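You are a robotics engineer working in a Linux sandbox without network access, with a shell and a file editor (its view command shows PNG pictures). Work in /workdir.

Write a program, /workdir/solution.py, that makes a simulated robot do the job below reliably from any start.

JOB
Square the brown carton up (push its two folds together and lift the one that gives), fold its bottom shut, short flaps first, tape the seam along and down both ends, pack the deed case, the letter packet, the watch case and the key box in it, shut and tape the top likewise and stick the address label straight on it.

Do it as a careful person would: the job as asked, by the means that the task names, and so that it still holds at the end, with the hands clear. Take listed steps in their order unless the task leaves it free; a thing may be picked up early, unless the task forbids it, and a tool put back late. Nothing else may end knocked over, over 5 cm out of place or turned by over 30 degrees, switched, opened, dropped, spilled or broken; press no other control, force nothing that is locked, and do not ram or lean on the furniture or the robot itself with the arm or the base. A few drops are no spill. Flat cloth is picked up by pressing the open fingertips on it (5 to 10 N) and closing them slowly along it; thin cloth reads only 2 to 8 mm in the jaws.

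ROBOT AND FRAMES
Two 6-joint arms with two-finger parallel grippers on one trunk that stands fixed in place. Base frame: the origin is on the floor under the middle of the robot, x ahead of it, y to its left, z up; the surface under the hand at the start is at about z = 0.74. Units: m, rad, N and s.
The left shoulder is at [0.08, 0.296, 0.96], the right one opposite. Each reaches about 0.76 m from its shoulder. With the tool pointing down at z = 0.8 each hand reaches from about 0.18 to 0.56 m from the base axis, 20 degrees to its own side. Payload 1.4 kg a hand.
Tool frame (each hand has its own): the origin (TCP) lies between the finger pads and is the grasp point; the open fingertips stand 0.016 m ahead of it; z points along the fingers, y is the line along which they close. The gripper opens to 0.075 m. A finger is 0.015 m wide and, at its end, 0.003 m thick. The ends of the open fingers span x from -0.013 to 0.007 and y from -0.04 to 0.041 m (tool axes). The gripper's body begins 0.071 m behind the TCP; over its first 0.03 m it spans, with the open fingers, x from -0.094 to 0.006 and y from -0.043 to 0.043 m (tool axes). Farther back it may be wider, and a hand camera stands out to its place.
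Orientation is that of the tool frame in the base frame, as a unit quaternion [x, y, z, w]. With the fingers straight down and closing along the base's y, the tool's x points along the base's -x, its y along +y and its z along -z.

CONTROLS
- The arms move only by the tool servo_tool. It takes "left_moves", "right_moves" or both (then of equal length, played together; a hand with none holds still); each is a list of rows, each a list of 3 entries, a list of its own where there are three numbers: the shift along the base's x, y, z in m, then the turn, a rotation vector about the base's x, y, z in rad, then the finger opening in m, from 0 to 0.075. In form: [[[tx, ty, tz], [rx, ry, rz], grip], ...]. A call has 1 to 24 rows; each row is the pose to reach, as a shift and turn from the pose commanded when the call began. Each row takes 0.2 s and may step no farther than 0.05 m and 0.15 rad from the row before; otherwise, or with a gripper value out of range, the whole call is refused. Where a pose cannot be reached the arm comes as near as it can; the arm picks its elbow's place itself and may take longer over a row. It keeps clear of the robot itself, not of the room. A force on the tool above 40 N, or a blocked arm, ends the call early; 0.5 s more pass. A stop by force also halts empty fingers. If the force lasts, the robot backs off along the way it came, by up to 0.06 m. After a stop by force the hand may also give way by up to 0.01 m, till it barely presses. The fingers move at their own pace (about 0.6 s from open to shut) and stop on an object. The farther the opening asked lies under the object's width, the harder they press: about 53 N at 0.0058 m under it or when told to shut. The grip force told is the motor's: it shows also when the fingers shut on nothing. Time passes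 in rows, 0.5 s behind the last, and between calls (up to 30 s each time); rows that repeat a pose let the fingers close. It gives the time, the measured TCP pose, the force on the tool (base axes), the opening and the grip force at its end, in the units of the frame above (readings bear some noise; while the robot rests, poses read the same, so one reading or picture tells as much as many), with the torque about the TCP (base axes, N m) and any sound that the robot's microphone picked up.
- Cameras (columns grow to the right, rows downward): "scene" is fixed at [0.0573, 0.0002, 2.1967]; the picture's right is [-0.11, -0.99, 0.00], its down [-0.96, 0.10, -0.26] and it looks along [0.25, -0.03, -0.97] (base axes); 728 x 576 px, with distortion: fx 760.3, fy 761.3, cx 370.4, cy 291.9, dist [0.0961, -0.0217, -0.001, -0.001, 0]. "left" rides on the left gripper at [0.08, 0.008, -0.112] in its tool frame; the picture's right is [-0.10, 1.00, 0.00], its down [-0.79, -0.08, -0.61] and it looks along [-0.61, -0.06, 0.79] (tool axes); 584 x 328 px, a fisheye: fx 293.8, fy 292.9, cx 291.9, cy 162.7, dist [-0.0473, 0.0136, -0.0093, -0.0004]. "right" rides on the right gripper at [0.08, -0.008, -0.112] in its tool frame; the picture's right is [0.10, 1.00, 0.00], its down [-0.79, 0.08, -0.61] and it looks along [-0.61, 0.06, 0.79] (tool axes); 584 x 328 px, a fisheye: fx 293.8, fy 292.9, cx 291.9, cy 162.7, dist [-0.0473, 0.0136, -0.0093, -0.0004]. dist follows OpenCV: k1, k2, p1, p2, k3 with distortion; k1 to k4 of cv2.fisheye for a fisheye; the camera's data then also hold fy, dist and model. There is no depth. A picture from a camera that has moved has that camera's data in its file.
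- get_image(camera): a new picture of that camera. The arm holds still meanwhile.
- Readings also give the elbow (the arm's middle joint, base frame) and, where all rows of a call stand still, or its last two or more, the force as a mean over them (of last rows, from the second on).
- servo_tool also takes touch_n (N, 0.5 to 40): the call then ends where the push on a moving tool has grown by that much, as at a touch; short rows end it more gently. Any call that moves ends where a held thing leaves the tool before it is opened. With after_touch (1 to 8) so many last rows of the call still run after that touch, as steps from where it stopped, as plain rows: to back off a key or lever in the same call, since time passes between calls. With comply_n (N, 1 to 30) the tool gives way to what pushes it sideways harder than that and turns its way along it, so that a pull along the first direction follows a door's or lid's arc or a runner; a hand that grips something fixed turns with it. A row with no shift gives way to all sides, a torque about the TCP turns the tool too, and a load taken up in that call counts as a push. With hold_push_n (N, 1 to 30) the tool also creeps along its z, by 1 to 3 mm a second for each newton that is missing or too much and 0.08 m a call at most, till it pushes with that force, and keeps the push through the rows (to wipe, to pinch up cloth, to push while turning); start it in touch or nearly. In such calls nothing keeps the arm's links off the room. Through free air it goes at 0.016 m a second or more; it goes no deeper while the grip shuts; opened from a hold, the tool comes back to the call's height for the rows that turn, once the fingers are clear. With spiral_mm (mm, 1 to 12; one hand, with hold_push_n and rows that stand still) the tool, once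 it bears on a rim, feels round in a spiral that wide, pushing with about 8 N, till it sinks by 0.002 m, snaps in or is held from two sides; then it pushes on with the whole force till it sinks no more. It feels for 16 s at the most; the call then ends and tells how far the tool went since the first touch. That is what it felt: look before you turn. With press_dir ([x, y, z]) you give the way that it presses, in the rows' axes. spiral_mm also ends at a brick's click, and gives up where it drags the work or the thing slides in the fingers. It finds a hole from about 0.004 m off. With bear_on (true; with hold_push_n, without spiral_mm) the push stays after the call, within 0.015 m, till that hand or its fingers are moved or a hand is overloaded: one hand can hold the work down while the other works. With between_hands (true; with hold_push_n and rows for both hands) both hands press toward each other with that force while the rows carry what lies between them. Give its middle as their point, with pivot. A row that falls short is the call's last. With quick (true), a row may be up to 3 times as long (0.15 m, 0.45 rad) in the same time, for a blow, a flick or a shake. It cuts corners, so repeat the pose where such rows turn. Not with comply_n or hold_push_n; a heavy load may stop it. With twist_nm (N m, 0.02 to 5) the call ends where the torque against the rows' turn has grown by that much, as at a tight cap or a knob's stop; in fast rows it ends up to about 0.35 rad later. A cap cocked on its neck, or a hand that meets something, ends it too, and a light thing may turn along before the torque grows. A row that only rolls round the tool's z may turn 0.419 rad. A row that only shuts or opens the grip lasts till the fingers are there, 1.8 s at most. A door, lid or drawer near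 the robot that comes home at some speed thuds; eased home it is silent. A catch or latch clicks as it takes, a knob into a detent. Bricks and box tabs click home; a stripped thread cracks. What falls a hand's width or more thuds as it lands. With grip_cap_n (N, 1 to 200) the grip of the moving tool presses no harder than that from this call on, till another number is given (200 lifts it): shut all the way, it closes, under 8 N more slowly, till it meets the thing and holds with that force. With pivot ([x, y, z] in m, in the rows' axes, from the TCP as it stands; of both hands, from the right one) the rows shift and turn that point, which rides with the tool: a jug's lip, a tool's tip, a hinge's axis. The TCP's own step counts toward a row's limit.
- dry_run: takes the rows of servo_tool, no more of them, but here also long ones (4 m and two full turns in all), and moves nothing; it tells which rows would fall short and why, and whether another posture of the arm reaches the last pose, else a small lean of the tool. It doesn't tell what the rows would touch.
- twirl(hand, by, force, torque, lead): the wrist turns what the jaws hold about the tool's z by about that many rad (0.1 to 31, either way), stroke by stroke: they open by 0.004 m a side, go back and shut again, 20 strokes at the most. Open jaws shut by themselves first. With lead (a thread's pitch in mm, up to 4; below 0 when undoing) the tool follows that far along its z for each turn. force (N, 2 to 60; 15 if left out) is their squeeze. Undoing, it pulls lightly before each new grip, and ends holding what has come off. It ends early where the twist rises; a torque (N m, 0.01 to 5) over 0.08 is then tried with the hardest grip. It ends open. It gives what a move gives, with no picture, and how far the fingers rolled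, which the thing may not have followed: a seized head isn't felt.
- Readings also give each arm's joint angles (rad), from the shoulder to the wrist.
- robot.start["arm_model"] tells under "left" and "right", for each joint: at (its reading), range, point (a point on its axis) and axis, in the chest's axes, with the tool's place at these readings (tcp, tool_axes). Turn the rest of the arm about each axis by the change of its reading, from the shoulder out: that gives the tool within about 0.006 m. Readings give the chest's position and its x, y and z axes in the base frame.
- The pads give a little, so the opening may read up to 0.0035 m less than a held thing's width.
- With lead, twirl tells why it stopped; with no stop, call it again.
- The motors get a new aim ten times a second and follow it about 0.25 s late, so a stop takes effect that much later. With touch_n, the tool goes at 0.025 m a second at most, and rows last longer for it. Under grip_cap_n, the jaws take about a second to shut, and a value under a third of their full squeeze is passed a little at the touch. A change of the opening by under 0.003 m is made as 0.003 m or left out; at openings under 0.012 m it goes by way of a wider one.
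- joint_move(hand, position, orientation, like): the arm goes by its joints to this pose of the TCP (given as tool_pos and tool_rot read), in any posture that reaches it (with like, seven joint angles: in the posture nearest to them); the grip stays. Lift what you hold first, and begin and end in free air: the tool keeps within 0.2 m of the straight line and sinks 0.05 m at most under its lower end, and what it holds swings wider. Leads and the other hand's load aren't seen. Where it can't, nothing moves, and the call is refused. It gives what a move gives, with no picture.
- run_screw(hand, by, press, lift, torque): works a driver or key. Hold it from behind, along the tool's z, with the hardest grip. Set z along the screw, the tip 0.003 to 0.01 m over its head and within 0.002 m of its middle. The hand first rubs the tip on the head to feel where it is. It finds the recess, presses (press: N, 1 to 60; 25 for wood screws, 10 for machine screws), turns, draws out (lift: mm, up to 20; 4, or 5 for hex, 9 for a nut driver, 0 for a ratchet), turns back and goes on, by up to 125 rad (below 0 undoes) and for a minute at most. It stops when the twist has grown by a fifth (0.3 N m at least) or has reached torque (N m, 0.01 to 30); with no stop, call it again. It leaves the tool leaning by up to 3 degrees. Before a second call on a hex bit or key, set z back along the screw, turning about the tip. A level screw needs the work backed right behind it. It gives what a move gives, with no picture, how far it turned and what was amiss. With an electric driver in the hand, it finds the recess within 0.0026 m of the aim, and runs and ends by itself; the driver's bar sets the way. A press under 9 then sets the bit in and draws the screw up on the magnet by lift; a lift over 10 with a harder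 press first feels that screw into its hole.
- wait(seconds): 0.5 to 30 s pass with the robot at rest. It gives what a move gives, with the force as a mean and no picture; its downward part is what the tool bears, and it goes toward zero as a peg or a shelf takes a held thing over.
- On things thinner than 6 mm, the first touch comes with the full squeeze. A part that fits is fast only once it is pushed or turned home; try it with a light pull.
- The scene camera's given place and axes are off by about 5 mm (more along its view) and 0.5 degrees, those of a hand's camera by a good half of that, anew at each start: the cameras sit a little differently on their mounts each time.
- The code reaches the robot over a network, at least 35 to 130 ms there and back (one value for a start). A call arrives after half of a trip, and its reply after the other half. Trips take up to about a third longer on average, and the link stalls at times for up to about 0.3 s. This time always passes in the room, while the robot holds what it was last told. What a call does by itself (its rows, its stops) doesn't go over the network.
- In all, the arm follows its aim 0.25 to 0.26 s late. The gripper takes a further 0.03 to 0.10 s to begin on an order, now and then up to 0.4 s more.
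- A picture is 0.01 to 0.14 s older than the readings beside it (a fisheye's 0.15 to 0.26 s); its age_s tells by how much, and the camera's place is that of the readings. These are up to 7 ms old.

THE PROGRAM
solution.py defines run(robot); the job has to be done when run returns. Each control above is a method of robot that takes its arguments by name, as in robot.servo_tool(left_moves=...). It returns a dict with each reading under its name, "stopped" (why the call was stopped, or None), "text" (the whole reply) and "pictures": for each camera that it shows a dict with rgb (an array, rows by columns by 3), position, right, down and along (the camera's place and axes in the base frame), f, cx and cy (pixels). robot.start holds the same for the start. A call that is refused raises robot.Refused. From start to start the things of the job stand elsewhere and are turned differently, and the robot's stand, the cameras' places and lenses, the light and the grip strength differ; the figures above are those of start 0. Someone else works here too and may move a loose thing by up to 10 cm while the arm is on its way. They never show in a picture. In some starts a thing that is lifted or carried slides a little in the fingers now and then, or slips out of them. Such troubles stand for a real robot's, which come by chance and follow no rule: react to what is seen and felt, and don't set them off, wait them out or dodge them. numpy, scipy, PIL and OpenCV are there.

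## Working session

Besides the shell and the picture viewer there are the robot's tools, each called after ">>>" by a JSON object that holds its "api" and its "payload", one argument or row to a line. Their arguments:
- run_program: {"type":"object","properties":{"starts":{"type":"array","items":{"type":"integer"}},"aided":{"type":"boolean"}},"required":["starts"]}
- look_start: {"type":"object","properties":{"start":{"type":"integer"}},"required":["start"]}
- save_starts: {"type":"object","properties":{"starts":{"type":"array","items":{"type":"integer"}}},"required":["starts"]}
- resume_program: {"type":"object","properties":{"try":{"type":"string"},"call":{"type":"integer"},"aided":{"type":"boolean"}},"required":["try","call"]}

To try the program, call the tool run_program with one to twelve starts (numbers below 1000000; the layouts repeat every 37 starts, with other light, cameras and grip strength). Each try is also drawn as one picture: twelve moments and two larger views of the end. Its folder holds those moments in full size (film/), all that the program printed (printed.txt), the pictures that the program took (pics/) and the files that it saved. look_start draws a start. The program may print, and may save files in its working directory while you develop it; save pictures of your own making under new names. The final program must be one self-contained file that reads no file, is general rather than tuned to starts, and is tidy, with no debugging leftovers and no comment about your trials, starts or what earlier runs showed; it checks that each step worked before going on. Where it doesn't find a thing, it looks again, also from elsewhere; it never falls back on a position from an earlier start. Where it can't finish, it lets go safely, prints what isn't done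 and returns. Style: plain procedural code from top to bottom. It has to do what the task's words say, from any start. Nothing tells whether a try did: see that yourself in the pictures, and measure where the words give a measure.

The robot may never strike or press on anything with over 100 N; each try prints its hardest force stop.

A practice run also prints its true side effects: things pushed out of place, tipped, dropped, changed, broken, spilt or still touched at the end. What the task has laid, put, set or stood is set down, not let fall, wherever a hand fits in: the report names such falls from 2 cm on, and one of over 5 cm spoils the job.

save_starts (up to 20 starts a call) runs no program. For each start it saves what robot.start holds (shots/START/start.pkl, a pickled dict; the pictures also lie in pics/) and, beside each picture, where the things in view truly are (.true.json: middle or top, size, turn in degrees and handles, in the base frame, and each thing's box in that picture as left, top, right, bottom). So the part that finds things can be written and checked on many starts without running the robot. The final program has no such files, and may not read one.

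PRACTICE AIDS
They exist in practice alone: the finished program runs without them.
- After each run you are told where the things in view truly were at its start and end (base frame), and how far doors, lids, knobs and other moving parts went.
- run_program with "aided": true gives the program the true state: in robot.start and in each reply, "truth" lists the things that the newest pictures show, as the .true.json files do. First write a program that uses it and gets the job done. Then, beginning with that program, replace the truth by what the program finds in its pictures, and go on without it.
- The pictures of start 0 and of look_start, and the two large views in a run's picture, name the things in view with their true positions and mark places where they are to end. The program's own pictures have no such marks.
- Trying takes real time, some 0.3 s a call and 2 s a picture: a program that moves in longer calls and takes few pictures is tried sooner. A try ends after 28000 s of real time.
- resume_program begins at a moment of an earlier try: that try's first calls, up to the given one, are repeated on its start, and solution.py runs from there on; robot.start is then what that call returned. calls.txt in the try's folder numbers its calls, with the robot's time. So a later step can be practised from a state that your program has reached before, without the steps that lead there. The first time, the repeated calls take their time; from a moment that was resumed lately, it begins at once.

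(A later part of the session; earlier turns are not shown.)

```bash
cd /workdir; cat dev/src/d_things.py
```

```text
# ---------------------------------------------------------------- the things on the table

def both_ends(points):
    return np.array([(s * x, y, z) for s in (-1, 1) for x, y, z in points])


# The flat carton about its front wall's middle: x along the tube, y toward the left fold.
# Its flaps differ in length, so each side also has a finer shape of its own.
FLAT = both_ends([(0.13, 0.118, 0.0003), (0.13, 0.118, 0.0069), (0.13, -0.04, 0.0127), (0.13, -0.277, 0.0127),
                  (0.13, -0.277, 0.0061), (0.13, -0.12, 0.0003)])
FLAT_LEFT = both_ends([(0.1306, 0.1184, 0.0003), (0.1306, 0.1184, 0.0033), (0.1264, 0.1184, 0.0069),
                       (0.1306, -0.3, 0.0003), (0.1306, -0.3, 0.0033), (0.1264, -0.3, 0.0222)])
FLAT_RIGHT = both_ends([(0.1306, -0.2772, 0.0127), (0.1306, -0.2772, 0.0095), (0.1264, -0.2772, 0.0061),
                        (0.1306, 0.2, 0.0127), (0.1306, 0.2, 0.0095), (0.1264, 0.2, -0.0114)])
GOODS = {"deed case": ((0.16, 0.036, 0.036), "wine"), "letter packet": ((0.112, 0.054, 0.024), "pink"),
         "watch case": ((0.075, 0.052, 0.032), "blue"), "key box": ((0.07, 0.045, 0.026), "green")}
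FEEDER = np.array([0.12, 0.118, 0.075])


def standing(size):
    return box_corners(np.array(size) / 2) + [0, 0, size[2] / 2]


LABEL = np.array([0.114, 0.076])
ROLL = np.array([(0.033 + 0.055 * np.cos(a), 0.007 + 0.055 * np.sin(a), z) for a in np.arange(20) * np.pi / 10 for z in (0.008, 0.057)])
HANDLE = standing([0.128, 0.022, 0.03]) + [-0.088, -0.017, 0.014]


def note(name, spot, *bodies):
    """Remembers where a thing stands, and the boxes round its bodies that the arms keep off."""
    boxes = [(placed((body.max(0) + body.min(0)) / 2, spot), yawed(spot[2]), np.ptp(body, axis=0) / 2) for body in bodies]
    THINGS[name] = {"spot": np.array(spot, float), "boxes": boxes}


def rectangle_round(points):
    """Middle, direction of the long side, length and width of the least rectangle round points."""
    (x, y), (a, b), degrees = cv2.minAreaRect((points[:, :2] * 1000).astype(np.float32))
    return np.array([x / 1000, y / 1000, wrap(np.radians(degrees + (a < b) * 90), np.pi)]), max(a, b) / 1000, min(a, b) / 1000


def flat_outline(view):
    patches = blobs(view, grown(mask_of(view, "card"), -1), TABLE + 0.01, join=4)
    if not patches or patches[0][0] < 0.01:
        return None, np.zeros((0, 3))
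    return patches[0][1], outline(view, grown(patches[0][2], 1), level=0.2)


def find_flat_carton(view):
    points, rays = flat_outline(view)
    if len(rays) < 80:
        return False
    (x, y, turn), _, _ = rectangle_round(points)
    turn = wrap(turn + np.pi / 2, np.pi)
    starts = [[*(yawed(t) @ [0, 0.08, 0] + [x, y, 0])[:2], t] for t in (turn, 0.0)]
    spot, share = fit_on_table([(view, rays)], [FLAT], starts)
    if share > 0.45:
        note("carton", spot, FLAT)
    return share > 0.45


def tube(height, angle=np.pi / 2):
    """The corners of the upright carton whose end walls stand at an angle to its long walls."""
    return standing([0.166, 0.246, height]) @ [[np.sin(angle), -np.cos(angle), 0], Y, Z]


def near(view, rays, point, radius):
    """Which rays pass within a radius of a point."""
    place, axes = camera_pose(view)
    way = (point - place) @ axes
    return (np.linalg.norm(np.cross(rays, way), axis=-1) < radius) & (rays @ way > 0)


def find_carton(body, cameras=("scene",), views=(), angles=()):
    """Fits the squared carton to new pictures and notes it. With angles, body is a function of the
    walls' angle, and the one that fits is returned."""
    spot, shape = THINGS["carton"]["spot"], body if angles else lambda angle: body
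    middle = placed(shape(np.pi / 2).mean(0), spot)
    outlines, starts = [], [spot]
    for view in [*views, *map(look, cameras)]:
        card = grown(grown(mask_of(view, "card"), -2), 2) & near(view, view["rays"], middle, 0.29)
        rays = outline(view, card, level=0.2)
        if len(rays) > 30:
            outlines.append((view, rays))
            if view["camera"] == "scene":
                starts.append(spot + (np.median(on_level(view, view["rays"][card], middle[2]), axis=0) - middle))
    if not outlines:
        return None
    poses = [camera_pose(view) for view, _ in outlines]
    fits = [fit_outlines(outlines, lambda n: [(pose, placed(shape(n[3]), n)) for pose in poses], [*start, angle],
                         [0.02, 0.02, 0.2, 0.2]) for start in starts for angle in angles or [np.pi / 2]]
    shares = [(abs(np.concatenate(fit[1])) < 2).mean() for fit in fits]
    numbers, _, doubt = fits[np.round(shares, 1).argmax()]
    STATE["fit"] = max(shares), doubt, [len(rays) for _, rays in outlines]
    if max(shares) < 0.5 or (doubt[:3] > [0.003, 0.003, 0.03]).any():
        return None
    note("carton", numbers[:3], shape(numbers[3]))
    return numbers[3]


def locate_carton(body, angles=(), free=HANDS):
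    """Finds the squared carton; if need be with the free hands out of the way, or through their cameras."""
    found = find_carton(body, angles=angles)
    if found is None:
        park(free)
        found = find_carton(body, angles=angles)
    if found is None:
        middle = placed(0.08 * Z, THINGS["carton"]["spot"])
        views = [look_from(hand, [(x, 0.3 * SIDE[hand], 1.1) for x in (0.3, 0.25, 0.35)], middle) for hand in free]
        found = find_carton(body, views=[view for view in views if view], angles=angles)
    if found is None:
        raise Trouble("the carton is not to be seen as it should stand")
    return found


def top_of(height):
    """The middle and the axes of the upright carton at a height."""
    spot = THINGS["carton"]["spot"]
    return placed(height * Z, spot), yawed(wrap(spot[2], np.pi))


def good_outline(view, name):
    """The outline of one of the goods in a view, with a first guess at its spot; None if it does not show."""
    size, colour = GOODS[name]
    own = mask_of(view, colour)
    for _, points, patch in blobs(view, own & grown(grown(own, -1), 3), TABLE + size[2], join=3 if view["camera"] == "scene" else 6):
        spot, length, width = rectangle_round(points)
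        if 0.55 * size[0] < length < size[0] + 0.05 and 0.6 * size[1] < width < size[1] + 0.05:
            if colour == "pink":
                patch = ~grown(mask_of(view, "table"), 2) & near(view, view["rays"], points.mean(0), 0.065)
            return (view, outline(view, grown(patch, 1), level=0.1 if colour == "pink" else 0.14)), spot
    return None


def find_good(name, views):
    found = [seen for seen in (good_outline(view, name) for view in views) if seen and len(seen[0][1]) > 30]
    if not found:
        return False
    body = standing(GOODS[name][0])
    starts = [spot + [0, 0, turn] for _, spot in found[:1] for turn in (0, 0.8, 1.57, -0.8)]
    spot, share = fit_on_table([seen for seen, _ in found], [body] * len(found), starts, (0.02, 0.02, 0.6))
    STATE["fit"] = share
    if share > 0.6:
        note(name, spot, body)
    return share > 0.6


def note_gun(spot):
    note("gun", spot, ROLL, HANDLE, standing([0.07, 0.05, 0.06]) + [0.12, -0.037, 0])


def gun_outlines(view):
    """The outlines of the tape gun's roll and handle in a view, with a first guess at its spot."""
    red, tape = mask_of(view, "red"), mask_of(view, "tape")
    patches = blobs(view, grown(red, -1), TABLE + 0.055, join=1)
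    ringed = [tape[grown(patch, 7) & ~grown(patch, 4)].mean() > 0.4 for _, _, patch in patches]
    for (_, hub, _), (_, grip, patch) in itertools.product(*([p for p, r in zip(patches, ringed) if r == kind] for kind in (True, False))):
        hub, grip = hub.mean(0), grip.mean(0)
        if 0.08 < np.linalg.norm(hub - grip) < 0.17:
            turn = np.arctan2(hub[1] - grip[1], hub[0] - grip[0]) - 0.195
            spot = np.r_[(hub - yawed(turn) @ ROLL.mean(0))[:2], turn]
            roll = grown(tape, -1) & near(view, view["rays"], placed(ROLL.mean(0), spot), 0.07)
            return [(view, outline(view, grown(mask, 1), level=0.3)) for mask in (roll, patch)], spot
    return None


def find_gun(views):
    found = [seen for seen in map(gun_outlines, views) if seen and min(len(rays) for _, rays in seen[0]) > 15]
    if not found:
        return False
    spot, share = fit_on_table([one for both, _ in found for one in both], [ROLL, HANDLE] * len(found), [found[0][1]], (0.02, 0.02, 0.2))
    STATE["fit"] = share
    if share > 0.5:
        note_gun(spot)
    return share > 0.5


def label_outline(view):
    pale = (view["colour"][..., 2] > 0.15) & (view["colour"][..., 0] > 0.1) & (abs(view["colour"][..., 1]) < 0.17)
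    dark = mask_of(view, "dark")
    for _, points, patch in blobs(view, pale & grown(grown(pale, -1), 2), TABLE + FEEDER[2], join=2):
        spot, length, width = rectangle_round(points)
        whole = cv2.fillConvexPoly(np.zeros(patch.shape, np.uint8), cv2.convexHull(cv2.findNonZero(patch.astype(np.uint8))), 1) > 0
        if abs(length - 0.114) < 0.02 and abs(width - 0.076) < 0.015 and dark[grown(whole, 5) & ~grown(whole, 2)].mean() > 0.25:
            light = np.where(grown(whole, -1), 9, np.exp(view["colour"][..., 2]))
            level = (np.percentile(np.exp(view["colour"][patch, 2]), 75) + np.where(grown(dark, 3), np.median(light[dark]), 1)) / 2
            return (view, outline(view, whole, ~whole, level, np.minimum(light, 2 * level))), spot
    return None


def find_label(views):
    found = [seen for seen in map(label_outline, views) if seen]
    if not found:
        return False
    body = standing([*LABEL, 0.0002]) + FEEDER * Z
    spot, share = fit_on_table([seen for seen, _ in found], [body] * len(found), [found[0][1]], (0.02, 0.02, 0.2))
    STATE["fit"] = share
    if share > 0.6:
        note("feeder", spot, standing(FEEDER) + 0.026 * X, body)
    return share > 0.6


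def find(name, views):
    return find_good(name, views) if name in GOODS else {"gun": find_gun, "feeder": find_label}[name](views)


def locate(name, free=HANDS):
    """Looks for a thing from above, then with the free hands out of the way, then through their cameras."""
    if find(name, [look("scene")]):
        return
    park(free)
    if find(name, [look("scene")]):
        return
    for hand in free:
        for x, y in ((0.4, 0.5), (0.65, 0.4), (0.65, 0.15), (0.35, 0.25)):
            target = np.array([x, y * SIDE[hand], TABLE])
            view = look_from(hand, [(back * x, target[1], 1.05) for back in (0.8, 0.65, 0.5)], target)
            if view and find(name, [view]):
                return
        park([hand])
    raise Trouble("the %s is not to be found" % name)


def still_there(hand, name):
    """Has a close look at a thing. Tells whether it lies about where it was noted, and notes it anew."""
    pause()
    before = THINGS[name]["spot"]
    if not find(name, [look(hand)]):
        return False
    spot = THINGS[name]["spot"]
    spot[2] = before[2] + wrap(spot[2] - before[2], 2 * np.pi if name == "gun" else np.pi)
    return np.linalg.norm((spot - before) * [1, 1, 0.1]) < 0.025


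def find_table(view):
    ground = on_level(view, view["rays"][grown(mask_of(view, "table"), -3)], TABLE)
    STATE["table edges"] = np.percentile(ground[within_table(ground) > 0, :2], [0.2, 99.8], axis=0) + [[-0.008], [0.008]]


def find_poster(view):
    behind = on_level(view, view["rays"], TABLE)[..., 0] > 0.5
    for area, points, _ in blobs(view, grown(mask_of(view, "white"), -1) & behind, TABLE, join=1)[:1]:
        if area > 0.03:
            (x, right), (_, left) = np.percentile(points[:, :2], [0.5, 99.5], axis=0)
            note("poster", [x + 0.1, (left + right) / 2, 0], standing([0.21, left - right, 0.08]), standing([0.1, left - right, 0.25]))


def calibrate():
    """Learns the errors of the joints' readings and of the cameras' mounts from views of the flat carton."""
    views = []
    for hand in HANDS:
        s = SIDE[hand]
        for eye, twist in (((0.3, 0.3, 1.05), 0), ((0.45, 0.25, 1.0), 1.2), ((0.5, 0.08, 1.0), 1.5), ((0.36, 0.02, 1.0), 0),
                           ((0.24, 0.05, 0.98), -1.3), ((0.3, 0.2, 1.12), -1.3), ((0.22, 0.25, 0.98), 0)):
            middle = placed(np.array([0, -0.08, 0]), THINGS["carton"]["spot"])
            eye = np.array(eye) * [1, s, 1]
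            views.append(look_from(hand, [eye, eye + 0.04 * Z, eye + [-0.04, 0.04 * s, 0.04]], middle, twist=twist * s))
        park([hand])
    views.append(look("scene"))
    outlines = [(view, flat_outline(view)[1]) for view in views if view]
    outlines = [(view, rays) for view, rays in outlines if len(rays) > 50]
    bodies = [FLAT] * len(outlines)
    parts = {"scene": slice(3, 9), "left": slice(9, 24), "right": slice(24, 39)}
    arm_spread = [0.011, 0.009, 0.009, 0.02, 0.03, 0.011] + [0.002] * 3 + [0.003] * 3 + [0.004] * 3
    spread = [0.05, 0.05, 0.1] + [0.005] * 3 + [0.007] * 3 + arm_spread * 2
    start = np.r_[THINGS["carton"]["spot"], np.zeros(36)]

    def model(numbers):
        return [(camera_pose(view, numbers[parts[view["camera"]]]), placed(body, numbers))
                for (view, _), body in zip(outlines, bodies)]

    numbers = fit_outlines(outlines, model, start, spread)[0]
    sides = []
    for view, rays in outlines:
        place, axes = camera_pose(view, numbers[parts[view["camera"]]])
        ways = rays @ axes.T
        ground = place + ways * (TABLE + 0.006 - place[2]) / np.minimum(ways[:, 2:], -1e-3)
        x, y, _ = ((ground - placed(np.zeros(3), numbers)) @ yawed(numbers[2])).T
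        sides += [((view, rays[side & (abs(x) > 0.06)]), body) for side, body in ((y > -0.03, FLAT_LEFT), (y < -0.13, FLAT_RIGHT))]
    outlines, bodies = zip(*[side for side in sides if len(side[0][1]) > 5])
    numbers, misses, _ = fit_outlines(outlines, model, start, spread)
    good = [view["camera"] for (view, _), miss in zip(outlines, misses) if (abs(miss) < 1.5).mean() > 0.7]
    if min(good.count(hand) for hand in HANDS) < 9:
        return False
    STATE["scene mount"] = numbers[parts["scene"]]
    for hand in HANDS:
        ARM[hand].update(zip(("offset", "shift", "mount"), np.split(numbers[parts[hand]], [6, 9])))
        ARM[hand]["aim"] = true_pose(hand)
    note("carton", numbers[:3], FLAT)
    return True
```

```bash
cd /workdir; cat dev/src/e_carton.py
```

```text
# ---------------------------------------------------------------- squaring and turning the carton

HALF = np.array([0.051, 0.123, 0.083])
EDGE = np.array([0.007, 0.0, 0.016])
SPREAD = 0.06


def carton_panels(angle=np.pi / 2, bottom=(0, 0, 0, 0), top=(0, 0, 0, 0)):
    """Boxes (middle, axes, half sizes) of the left, right, front and back walls, and of their bottom and top flaps.
    The carton's axes: x from its bottom to its top, y to the left, z from its front wall to its back wall."""
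    rise = np.array([0, -np.cos(angle), np.sin(angle)])
    out = np.cross(rise, X)
    sides = [(0.12 * Y, out, 0.08, 0.047), (-0.12 * Y, -out, 0.08, 0.047), (-0.08 * rise, -Z, 0.12, 0.051), (0.08 * rise, Z, 0.12, 0.051)]
    panels = [(at + 0.0016 * normal, axes_from(normal, X), np.array([height, width, 0.0016])) for at, normal, width, height in sides]
    for end, folds in ((-1, bottom), (1, top)):
        for (at, normal, width, height), fold in zip(sides, folds):
            along = end * X * np.cos(fold) - normal * np.sin(fold)
            face = normal * np.cos(fold) + end * X * np.sin(fold)
            panels.append((at + end * height * X + 0.0016 * face + 0.04 * along, axes_from(face, along),
                           np.array([0.04, width - 0.002, 0.0016])))
    return panels


def carried(boxes, middle, axes):
    return [(middle + axes @ at, axes @ turn, half) for at, turn, half in boxes]


def edge_pose(point, axes, push=(0, 0, 0)):
    """The tool pose that has the fingertips' edge on the camera's side at a point."""
    return point - axes @ EDGE, axes, np.asarray(push, float)


def inward(hand, lean, swing=0.0):
    """Tool axes that lean away from the carton's end, camera over it, and are swung about its length."""
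    s = SIDE[hand]
    return rot([0, swing, 0]) @ rot([-s * lean, 0, 0]) @ axes_from(-Z, -s * Y)


def on_carton(hand, middle, axes, point, lean, swing, push):
    return edge_pose(middle + axes @ point, axes @ inward(hand, lean, swing), axes @ push)


def folds_held(spot, force, angle=0.035, lean=0.7, gap=0.0, above=0.0, opening=0.0):
    """Both hands' fingers in the folds, when the end walls have risen by an angle.
    Where the right jaws are open, it is their inner finger that lies in the fold."""
    middle, axes = placed(np.zeros(3), spot), yawed(spot[2])
    wall = np.array([0, -np.cos(angle), np.sin(angle)])
    points = {"left": [0, 0.12 + gap, 0.0025 + above],
              "right": 0.161 * wall + [0, -0.118 - gap, 0.0025 + above] - opening / 2 * rot([lean, 0, 0]) @ Y}
    pushes = {"left": [0, -force * np.cos(angle) - np.sin(angle), 0 if above else -1.5],
              "right": -force * wall + Y * np.sin(angle)}
    return {hand: tip_pose(middle + axes @ points[hand], axes @ rot([-SIDE[hand] * lean, 0, 0]) @ DOWN, axes @ pushes[hand])
            for hand in HANDS}


def clamped(middle, axes, grip, force, gap=0.0, lean=1.0):
    """Both hands' open fingers on the end walls; grip is (x, z, swing) in the carton's axes."""
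    return {hand: on_carton(hand, middle, axes, [grip[0], s * (HALF[1] + gap), grip[1]], lean, grip[2], [0, -s * force, 0])
            for hand, s in SIDE.items()}


def together(poses):
    return {hand: [both[hand] for both in poses] for hand in poses[0]}


def raise_walls(spot):
    """Pushes the flat carton's folds together and lifts the right one till the end walls stand upright."""
    play(together([folds_held(spot, force) for force in np.linspace(2, 16, 6)]
                  + [folds_held(spot, 16, angle) for angle in np.linspace(0.035, 0.2, 5)]))
    play(together([folds_held(spot, np.interp(angle, [0.2, 0.6], [14, 6]), angle) for angle in np.linspace(0.2, 0.75, 7)]))
    play(together([folds_held(spot, 6, 0.75, opening=w) for w in np.linspace(0, SPREAD, 5)[1:]]), {"right": SPREAD})
    play(together([folds_held(spot, 6, angle, opening=SPREAD) for angle in np.linspace(0.75, np.pi / 2, 10)]))


def fingertip_way(hand, frames, half, stance):
    """A hand's poses as it comes to a wall, bears on it through some frames (middle, axes) and leaves it."""
    s, (lean, tilt, roll) = SIDE[hand], stance
    tool = rot([0, -tilt, 0]) @ rot([-s * lean, 0, 0]) @ DOWN @ yawed(-s * roll)

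    def at(frame, force, gap=0.0, above=0.0):
        out = s * frame[1][:, 1]
        return tip_pose(frame[0] + out * (half + 0.003 + gap) + above * Z, frame[1] @ tool, -force * out)

    first, last = frames[0], frames[-1]
    return ([at(first, 0, 0.03, 0.04), at(first, 0, 0.015), at(first, 0), at(first, 3)] + [at(frame, 7) for frame in frames]
            + [at(last, 0), at(last, 0, 0.015), at(last, 0, 0.03, 0.04)])


def fingertip_ways(frames, half):
    """The roomiest ways for both hands' shut fingers to take the carton by two opposite walls through some frames."""
    stances = list(itertools.product((0.55, 0.8), (0.1, 0.5, 0.85, 1.2), (-0.5, 0.1))) + [(0.8, t, 0.8) for t in (0.1, 0.5, 0.85, 1.2)]
    ways = {hand: [fingertip_way(hand, frames, half, stance) for stance in stances] for hand in HANDS}
    rooms = {hand: [room(hand, way[::2] + way[-1:], 0) for way in ways[hand]] for hand in HANDS}
    return {hand: ways[hand][np.argmax(rooms[hand])] for hand in HANDS}, min(map(max, rooms.values()))


def carry_carton(frames, half, end, body):
    ways, _ = fingertip_ways(frames, half)
    set_opening(HANDS, 0)
    travel({hand: ways[hand][0] for hand in HANDS})
    move(ways, 0.01, 0.07)
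    note("carton", end, body)
    locate_carton(body)


def tipping(start, end, heights, toward):
    """Frames for a quarter turn of the carton away from the robot. Its middle has these heights before and after,
    and it is held so far toward the robot that its own weight turns it too."""
    def at(share, above):
        spot, angle = start + (end - start) * share, share * np.pi / 2
        up = heights[0] * np.cos(angle) + (heights[1] + toward) * np.sin(angle) + above
        return placed(np.array([-toward * np.cos(angle), 0, up]), spot), yawed(spot[2]) @ rot([0, 0.85 * angle, 0])

    return [at(0, 0)] + [at(share, 0.025) for share in np.linspace(0, 1, 7)] + [at(1, 0)]


def turning(start, end, height):
    """Frames for sliding the upright carton from one spot to another, and half its size between the hands."""
    quarters = round((start[2] + end[2]) / np.pi)
    return ([(placed(height * Z, spot), yawed(spot[2] - quarters * np.pi / 2)) for spot in np.linspace(start, end, 7)],
            HALF[1 + quarters % 2])


def turn_to(goal, height):
    """Slides and turns the shut carton to a spot, stroke by stroke."""
    for _ in range(7):
        start = THINGS["carton"]["spot"]
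        rest = goal[2] - start[2]
        if abs(rest) < 0.1 and np.linalg.norm(goal[:2] - start[:2]) < 0.02:
            return
        stroke = 1.05 - wrap(np.sign(rest) * start[2] + 0.25, np.pi / 2)
        end = goal if abs(rest) < stroke else np.array([STATE["turning x"], goal[1], start[2] + np.sign(rest) * stroke])
        carry_carton(*turning(start, end, height - 0.025), end, tube(height))
    raise Trouble("the carton did not turn")
```

```bash
cd /workdir; cat dev/src/f_flaps.py dev/src/g_tape.py dev/src/h_goods.py dev/src/i_label.py
```

```text
# ---------------------------------------------------------------- folding the flaps
# A rim is (middle, axes) of the carton's upper opening: x across it, away from the robot, y along it, z up.
# A flap is named by the direction in which its wall faces.

CARD = 0.0032


def on_flap(hand, rim, side, fold=0.0, lean=0.0, tilt=0.3, opening=CARD, force=0.0, reach=0.05, aside=0.015):
    """The outer finger's tip on the outer face of a flap that is folded in by an angle. The tool leans
    outward across the hinge, and is tilted along it toward its camera's side."""
    camera = -X if side[1] else SIDE[hand] * Y
    along, face = Z * np.cos(fold) - side * np.sin(fold), side * np.cos(fold) + Z * np.sin(fold)
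    point = side * [0.08, 0.12, 0] - 0.004 * abs(side[1]) * Z + aside * camera + reach * along + CARD * face
    leaning = rot(lean * np.cross(Z, side))
    axes = leaning @ axes_from(-Z * np.cos(tilt) - camera * np.sin(tilt), camera)
    return tip_pose(rim[0] + rim[1] @ (point - leaning @ side * opening / 2), rim[1] @ axes, rim[1] @ face * -force)


def astride_short_flaps(rim, angle, **options):
    """Both hands astride the short flaps, when the end walls stand at an angle to the long walls."""
    axes = rim[1] @ yawed(angle - np.pi / 2)
    return {hand: on_flap(hand, (rim[0] + 0.12 * s * (rim[1] - axes)[:, 1], axes), s * Y, **options)
            for hand, s in SIDE.items()}


def on_far_flap(rim, fold, reach, aside, tilt=1.3, force=0.0):
    """The right jaws round the far long flap, from its end, bearing down on the short flap beside it."""
    return shifted(on_flap("right", rim, X, fold, -fold, tilt, CARD, 0, reach, aside), 0, -force * Z)


def against_long_flap(hand, rim, fold, force=0.0, gap=0.0, aside=0.02, lean=0.1, opening=0.0):
    """A fingertip's side on a long flap: the left hand's on the near one, the right hand's on the far one."""
    side = -SIDE[hand] * X
    pose = on_flap(hand, rim, side, fold, lean, 1.0, -opening, force, 0.059, aside)
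    return shifted(pose, rim[1] @ side * (gap + 0.005 * np.cos(fold)), pose[2])


def astride_seam(rim, along, push, above=0.0, near=-0.025, opening=0.05, lean=0.0):
    """The left fingertips on the shut flaps, one on either side of the seam."""
    leaning = rot([0, -lean, 0])
    return tip_pose(rim[0] + rim[1] @ ([near, along, above + 0.002] + leaning @ X * opening / 2),
                    rim[1] @ leaning @ axes_from(-Z * 0.54 - Y * 0.84, Y), rim[1] @ push)


def braced(hand, poses):
    """One hand's poses, while the other hand stays and pushes back as hard."""
    other = other_hand(hand)
    stay = shifted(ARM[other]["aim"], 0, *ARM[other]["aim"][2:])
    return {hand: poses, other: [shifted(stay, 0, stay[2] * Z - pose[2] * [1, 1, 0]) for pose in poses]}


def fold_short_flap(hand, rim, end, aside):
    """Bends the pinched flap in, lets go of it and pushes it on with the outer finger."""
    side = SIDE[hand] * Y
    play({hand: [on_flap(hand, rim, side, fold, -fold) for fold in np.linspace(0, 0.3, 4)]})
    play(braced(hand, [on_flap(hand, rim, side, 0.3 + 0.45 * t, 0.3 * t - 0.3, 0.3 - 0.2 * t, 0.014 + 0.026 * t, 5, 0.05 + 0.015 * t)
                       for t in np.linspace(0, 1, 8)]), {hand: 0.04})
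    play(braced(hand, [on_flap(hand, rim, side, fold, np.interp(fold, [0.75, 1.57, 2], [0, 0.2, 0]), 0.1, 0.04, 4.5,
                               np.interp(fold, [1.5, 2.3], [0.065, 0.045]), np.interp(fold, [0.75, 1.6], [0.015, aside]))
                       for fold in np.arange(0.75, end + 0.01, 0.1)]))


def fold_short_flaps(rim):
    """The right flap is creased far enough to stay down; the far long flap then comes over both and traps them."""
    fold_short_flap("right", rim, 2.35, 0.015)
    play(braced("right", [on_flap("right", rim, -Y, fold, 0.2, 0.1, 0.04, 0, 0.06) for fold in np.linspace(2.35, 0.5, 8)]))
    move({"right": [on_flap("right", rim, -Y, 0, 0.3, 0.3, 0.04, reach=0.1),
                    shifted(on_flap("right", rim, -Y, 0, 0.5, 0.3, 0.04, reach=0.08), -0.08 * Y)]})
    travel({"right": on_far_flap(rim, 0, 0.055, 0.145, 1.15)})
    move({"right": [on_far_flap(rim, 0, 0.05, 0.065), on_far_flap(rim, 0, 0.01, 0.065, force=3)]}, 0.012)
    pinch(["right"])
    fold_short_flap("left", rim, 1.65, 0.05)
    play({"right": [on_far_flap(rim, fold, 0.01, 0.065, force=3) for fold in np.linspace(0, 0.75, 9)]})
    move({"left": [on_flap("left", rim, Y, 1.2, 0.3, 0.1, 0.04, 0, 0.065, 0.05),
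                   shifted(on_flap("left", rim, Y, 0, 0.5, 0.2, 0.04, reach=0.07, aside=0.04), 0.08 * Y)]})


def fold_long_flaps(rim):
    """Ends with the left hand holding both down."""
    set_opening(["left"], 0)
    travel({"left": against_long_flap("left", rim, 0, gap=0.04)})
    move({"left": [against_long_flap("left", rim, 0)]}, 0.01)
    play(braced("left", [against_long_flap("left", rim, 1.57 * t, 7, lean=0.1 + 0.2 * t, opening=OPEN * t)
                         for t in np.linspace(0, 1, 16)]), {"left": OPEN})
    play({"right": [on_far_flap(rim, fold, 0.02, 0.07) for fold in np.linspace(0.7, 0.25, 5)]}, {"right": 0.02})
    move({"right": [on_far_flap(rim, 0.25, 0.05, 0.08, 1.2), on_far_flap(rim, 0.25, 0.055, 0.15, 1.15)]}, 0.015)
    move({"right": [against_long_flap("right", rim, 0, gap=0.02, aside=0.15)]}, jaws={"right": 0})
    move({"right": [against_long_flap("right", rim, 0, gap=0.02), against_long_flap("right", rim, 0.2)]}, 0.02)
    play(braced("right", [against_long_flap("right", rim, fold, 7) for fold in np.linspace(0.2, 1.57, 15)]))
    play({"left": [against_long_flap("left", rim, 1.57, 7, lean=0.3 - 0.4 * min(1, 2 * t), opening=OPEN - 0.055 * t)
                   for t in np.linspace(0, 1, 7)]}, {"left": 0.02})
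    move({"left": [astride_seam(rim, 0.03, -7 * Z, 0.001, -0.038, 0.02, 0.3)]}, 0.01)
    play({"left": [astride_seam(rim, 0.04, -7 * Z, 0.001, 0.013 * t - 0.038, 0.02 + 0.03 * t, 0.3)
                   for t in np.linspace(0, 1, 6)]}, {"left": 0.05})
    move({"left": [astride_seam(rim, 0.04, -10 * Z)]}, 0.01, 0.06)
    move({"right": [shifted(ARM["right"]["aim"], by) for by in (0.01 * Z, 0.05 * Z - 0.08 * Y)],
          "left": [astride_seam(rim, 0.04, -13 * Z)]}, 0.01)
    move({"left": [astride_seam(rim, 0.1, -13 * Z)]}, 0.008)


def pinch(hands):
    set_opening(hands, 0)
    if not all(0.0012 < opening_of(hand) < 0.008 for hand in hands):
        raise Trouble("a flap is not between the fingers")


# ---------------------------------------------------------------- the tape gun
# Its axes as it lies on the table: x from the handle to the nose, z up; the origin is under its middle.

ROLLER = np.array([0.142, -0.049, 0.034])
RING = np.array([(0.033 + 0.034 * np.cos(a), 0.009 + 0.034 * np.sin(a), 0.057) for a in np.arange(36) * np.pi / 18])
GUN_BALLS = np.array([(x, -0.017, 0.029, 0.019) for x in (-0.14, -0.11, -0.08)]
                     + [(0.033 + 0.03 * np.cos(a), 0.007 + 0.03 * np.sin(a), 0.031, 0.03) for a in np.arange(6) * 1.047]
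                     + [(0.095, -0.03, 0.031, 0.028), (0.128, -0.036, 0.031, 0.028)])


def gun_grip(flipped, slant, along):
    """The tool's pose on the handle, in the gun's axes."""
    return np.array([along, -0.017, 0.029]), rot([0, -slant, 0]) @ yawed(np.pi * flipped) @ DOWN


def on_gun(place, axes, grip, push=(0, 0, 0)):
    return place + axes @ grip[0], axes @ grip[1], np.asarray(push, float)


def at_gun(spot, grip, above=0.0):
    return on_gun(placed(above * Z, spot), yawed(spot[2]), grip)


def carry_gun(grip, share=1.0):
    """Tells the right arm what it holds."""
    def seen(points):
        return (points - grip[0]) @ grip[1]

    ARM["right"].update({"weight": [(seen(np.array([0.022, 0.004, 0.032])), -4.5 * share * Z)], "point": seen(ROLLER),
                         "held balls": np.column_stack([seen(GUN_BALLS[:, :3]), GUN_BALLS[:, 3]])})


def gun_poses(spot, grip):
    """From where the hand's camera sees the lying gun, down to the grip."""
    pose = at_gun(spot, grip)
    return [shifted(pose, 0.12 * Z + 0.035 * (pose[1] + yawed(spot[2])) @ X), shifted(pose, 0.07 * Z), pose]


def take_gun(grip):
    """Picks the gun up from where it was noted. Tells whether it was there to be had."""
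    set_opening(["right"], 0.06)
    travel({"right": gun_poses(THINGS["gun"]["spot"], grip)[0]})
    if not still_there("right", "gun"):
        return False
    poses = gun_poses(THINGS["gun"]["spot"], grip)
    move({"right": poses[1:]}, 0.02)
    set_opening(["right"], 0)
    held = abs(opening_of("right") - 0.021) < 0.005
    if held:
        del THINGS["gun"]
        carry_gun(grip)
    else:
        set_opening(["right"], 0.06)
    move({"right": [shifted(poses[2], 0.1 * Z)]}, 0.02)
    return held


def put_gun(spot, grip):
    travel({"right": at_gun(spot, grip, 0.1)})
    move({"right": [at_gun(spot, grip, 0.012)]}, 0.02)
    move({"right": [at_gun(spot, grip)]}, 0.004)
    carry_nothing("right")
    play({"right": [at_gun(spot, grip)]})
    set_opening(["right"], 0.06)
    move({"right": [at_gun(spot, grip, 0.1)]})
    note_gun(spot)


def grip_as_seen(slant, along):
    """How the gun truly lies in the flipped grip, by the dark ring on its roll; None if that does not show."""
    pause()
    view, tool = look("right"), true_pose("right")

    def model(numbers):
        place, axes = gun_grip(1, *numbers[:2])
        return [(camera_pose(view), tool[0] + (RING + numbers[2] * Y - place) @ axes @ tool[1].T)]

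    red, _, light = cv2.split(view["colour"])
    ring = (cv2.morphologyEx(light, cv2.MORPH_BLACKHAT, np.ones((7, 7))) > 0.45) & (cv2.blur(red, (9, 9)) > 0.4)
    rays = view["rays"][ring & near(view, view["rays"], model([slant, along, 0])[0][1].mean(0), 0.055)]
    if len(rays) < 200:
        return None
    numbers, misses, _ = fit_outlines([(view, rays)], model, [slant, along, 0], [0.2, 0.02, 0.005], (30, 16, 8, 4, 2))
    STATE["fit"] = numbers, (abs(misses[0]) < 2.5).mean(), len(rays)
    return gun_grip(1, *numbers[:2]) if (abs(misses[0]) < 2.5).mean() > 0.5 else None


def rolling(rim, grip, along, above, lean, push=(0, 0, 0), across=0.0):
    """The tool pose that has the roller's middle at a place over the seam, the handle leaning to the left."""
    axes = rim[1] @ rot([-lean, 0, 0]) @ np.column_stack([-Z, -Y, -X])
    return on_gun(rim[0] + rim[1] @ [across, along, above] - axes @ ROLLER, axes, grip, rim[1] @ push)


def strip_poses(top, grip):
    """The gun's poses for a strip: up the right end wall, over the edge, to the seam's middle and to its end."""
    places = [(-0.165, -0.045, 0, 0 * Y), (-0.135, -0.052, 0, 0 * Y), (-0.135, -0.052, 0, 3 * Y), (-0.135, -0.052, 0, 5.5 * Y),
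              (-0.135, -0.012, 0, 5.5 * Y), (-0.135, -0.006, 0, 2.5 * Y), (-0.137, 0.004, 0, 0 * Y), (-0.135, 0.024, 0.1, 0 * Z),
              (-0.115, 0.024, 0.1, 0 * Z), (-0.115, 0.012, 0.1, -2 * Z), (-0.115, 0.012, 0.1, -8 * Z),
              (0.03, 0.012, 0.1, -8 * Z), (0.118, 0.012, 0.1, -8 * Z), (0.112, 0.03, 0.1, 0 * Z), (0.0, 0.06, 0, 0 * Z)]
    return [rolling(top, grip, *place) for place in places]


def lay_strip(top, grip):
    """Lays a strip up the right end wall and along the seam, the left hand holding the flaps down till the tape does."""
    poses = strip_poses(top, grip)
    travel({"right": poses[0]})
    move({"right": poses[1:12], "left": [astride_seam(top, 0.1, -18 * Z - pose[2] @ top[1] * Y) for pose in poses[1:12]]}, 0.006)
    move({"left": [astride_seam(top, 0.1, 0 * Z, 0.015), astride_seam(top, 0.15, 0 * Z, 0.04)]}, 0.015)
    park(["left"])
    move({"right": poses[12:13]}, 0.006)
    move({"right": poses[13:]}, 0.015)


# ---------------------------------------------------------------- handling the goods

def on_good(name, spot, grip, above=0.0, roll=0.0):
    """The tool's pose on one of the goods; grip is (turned about, tilt along it, shift along it)."""
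    axes = yawed(spot[2] + grip[0])
    point = placed((GOODS[name][0][2] - 0.017 + above) * Z, spot) + axes @ X * grip[2]
    return tip_pose(point, axes @ rot([roll, 0, 0]) @ rot([0, -grip[1], 0]) @ DOWN)


def carry_good(hand, name, grip):
    """Tells the arm what it holds."""
    size = GOODS[name][0]
    pose = on_good(name, np.zeros(3), grip)
    points = np.array([(x * (size[0] - size[2]), y * (size[1] - size[2]), TABLE + size[2] / 2)
                       for x in (-0.5, 0, 0.5) for y in (-0.5, 0.5)])
    ARM[hand]["held balls"] = np.column_stack([(points - pose[0]) @ pose[1], np.full(6, size[2] / 2)])


def packing_poses(hand, name, carton, grip, across, floor):
    """From over the open carton down to a good's place in it."""
    s, turn = SIDE[hand], wrap(carton[2], np.pi)

    def at(x, above, lean):
        place = placed(np.array([x, -s * (0.15 * grip[1] - 0.003 - grip[2]), 0]), [*carton[:2], turn])
        return on_good(name, [*place[:2], turn - s * np.pi / 2 - grip[0]], grip, above, s * lean)

    lean = 0.12 * np.sign(across)
    return [at(0, 0.205, 0.3), at(across / 3, 0.13, 0.1), at(across, floor + 0.04, lean), at(across, floor + 0.003, lean)]


def picking_poses(name, spot, grip):
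    """From where the hand's camera sees one of the goods whole, down to the grip."""
    place, axes, _ = pose = on_good(name, spot, grip)
    return [shifted(pose, axes @ [0.04, 0, -0.08] + 0.03 * Z), shifted(pose, 0.04 * Z), pose]


def take_good(hand, name, grip):
    """Picks one of the goods up. Tells whether it was there to be had."""
    width = GOODS[name][0][1]
    set_opening([hand], OPEN)
    travel({hand: picking_poses(name, THINGS[name]["spot"], grip)[0]})
    if not still_there(hand, name):
        return False
    poses = picking_poses(name, THINGS[name]["spot"], grip)
    move({hand: poses[1:]}, 0.02)
    set_opening([hand], 0, grip_cap_n=20)
    held = abs(opening_of(hand) - width) < 0.005
    if held:
        del THINGS[name]
        carry_good(hand, name, grip)
    else:
        set_opening([hand], OPEN, grip_cap_n=200)
    move({hand: [shifted(poses[2], 0.07 * Z)]}, 0.02)
    return held


def put_good(hand, name, poses):
    """Takes one of the goods down through some poses, lets go and comes back up."""
    travel({hand: poses[0]}, 0.7)
    move({hand: poses[:-1]}, 0.015)
    move({hand: poses[-1:]}, 0.008)
    set_opening([hand], GOODS[name][0][1] + 0.01, grip_cap_n=200)
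    carry_nothing(hand)
    move({hand: poses[::-1]}, 0.015)


# ---------------------------------------------------------------- the label

def on_label(spot, height, grip, back=0.0, dip=0.0):
    """The tool's pose round the label's free end; grip is (swung to the side, tilted down, side of the camera)."""
    swing, tilt, side = grip
    axes = yawed(spot[2] + swing) @ rot([0, tilt + dip, 0]) @ axes_from(X, side * Y)
    point = placed(np.array([0.016 - LABEL[0] / 2, -0.022 * np.sin(swing), height]), spot)
    return tip_pose(point - back * axes[:, 2], axes)
```

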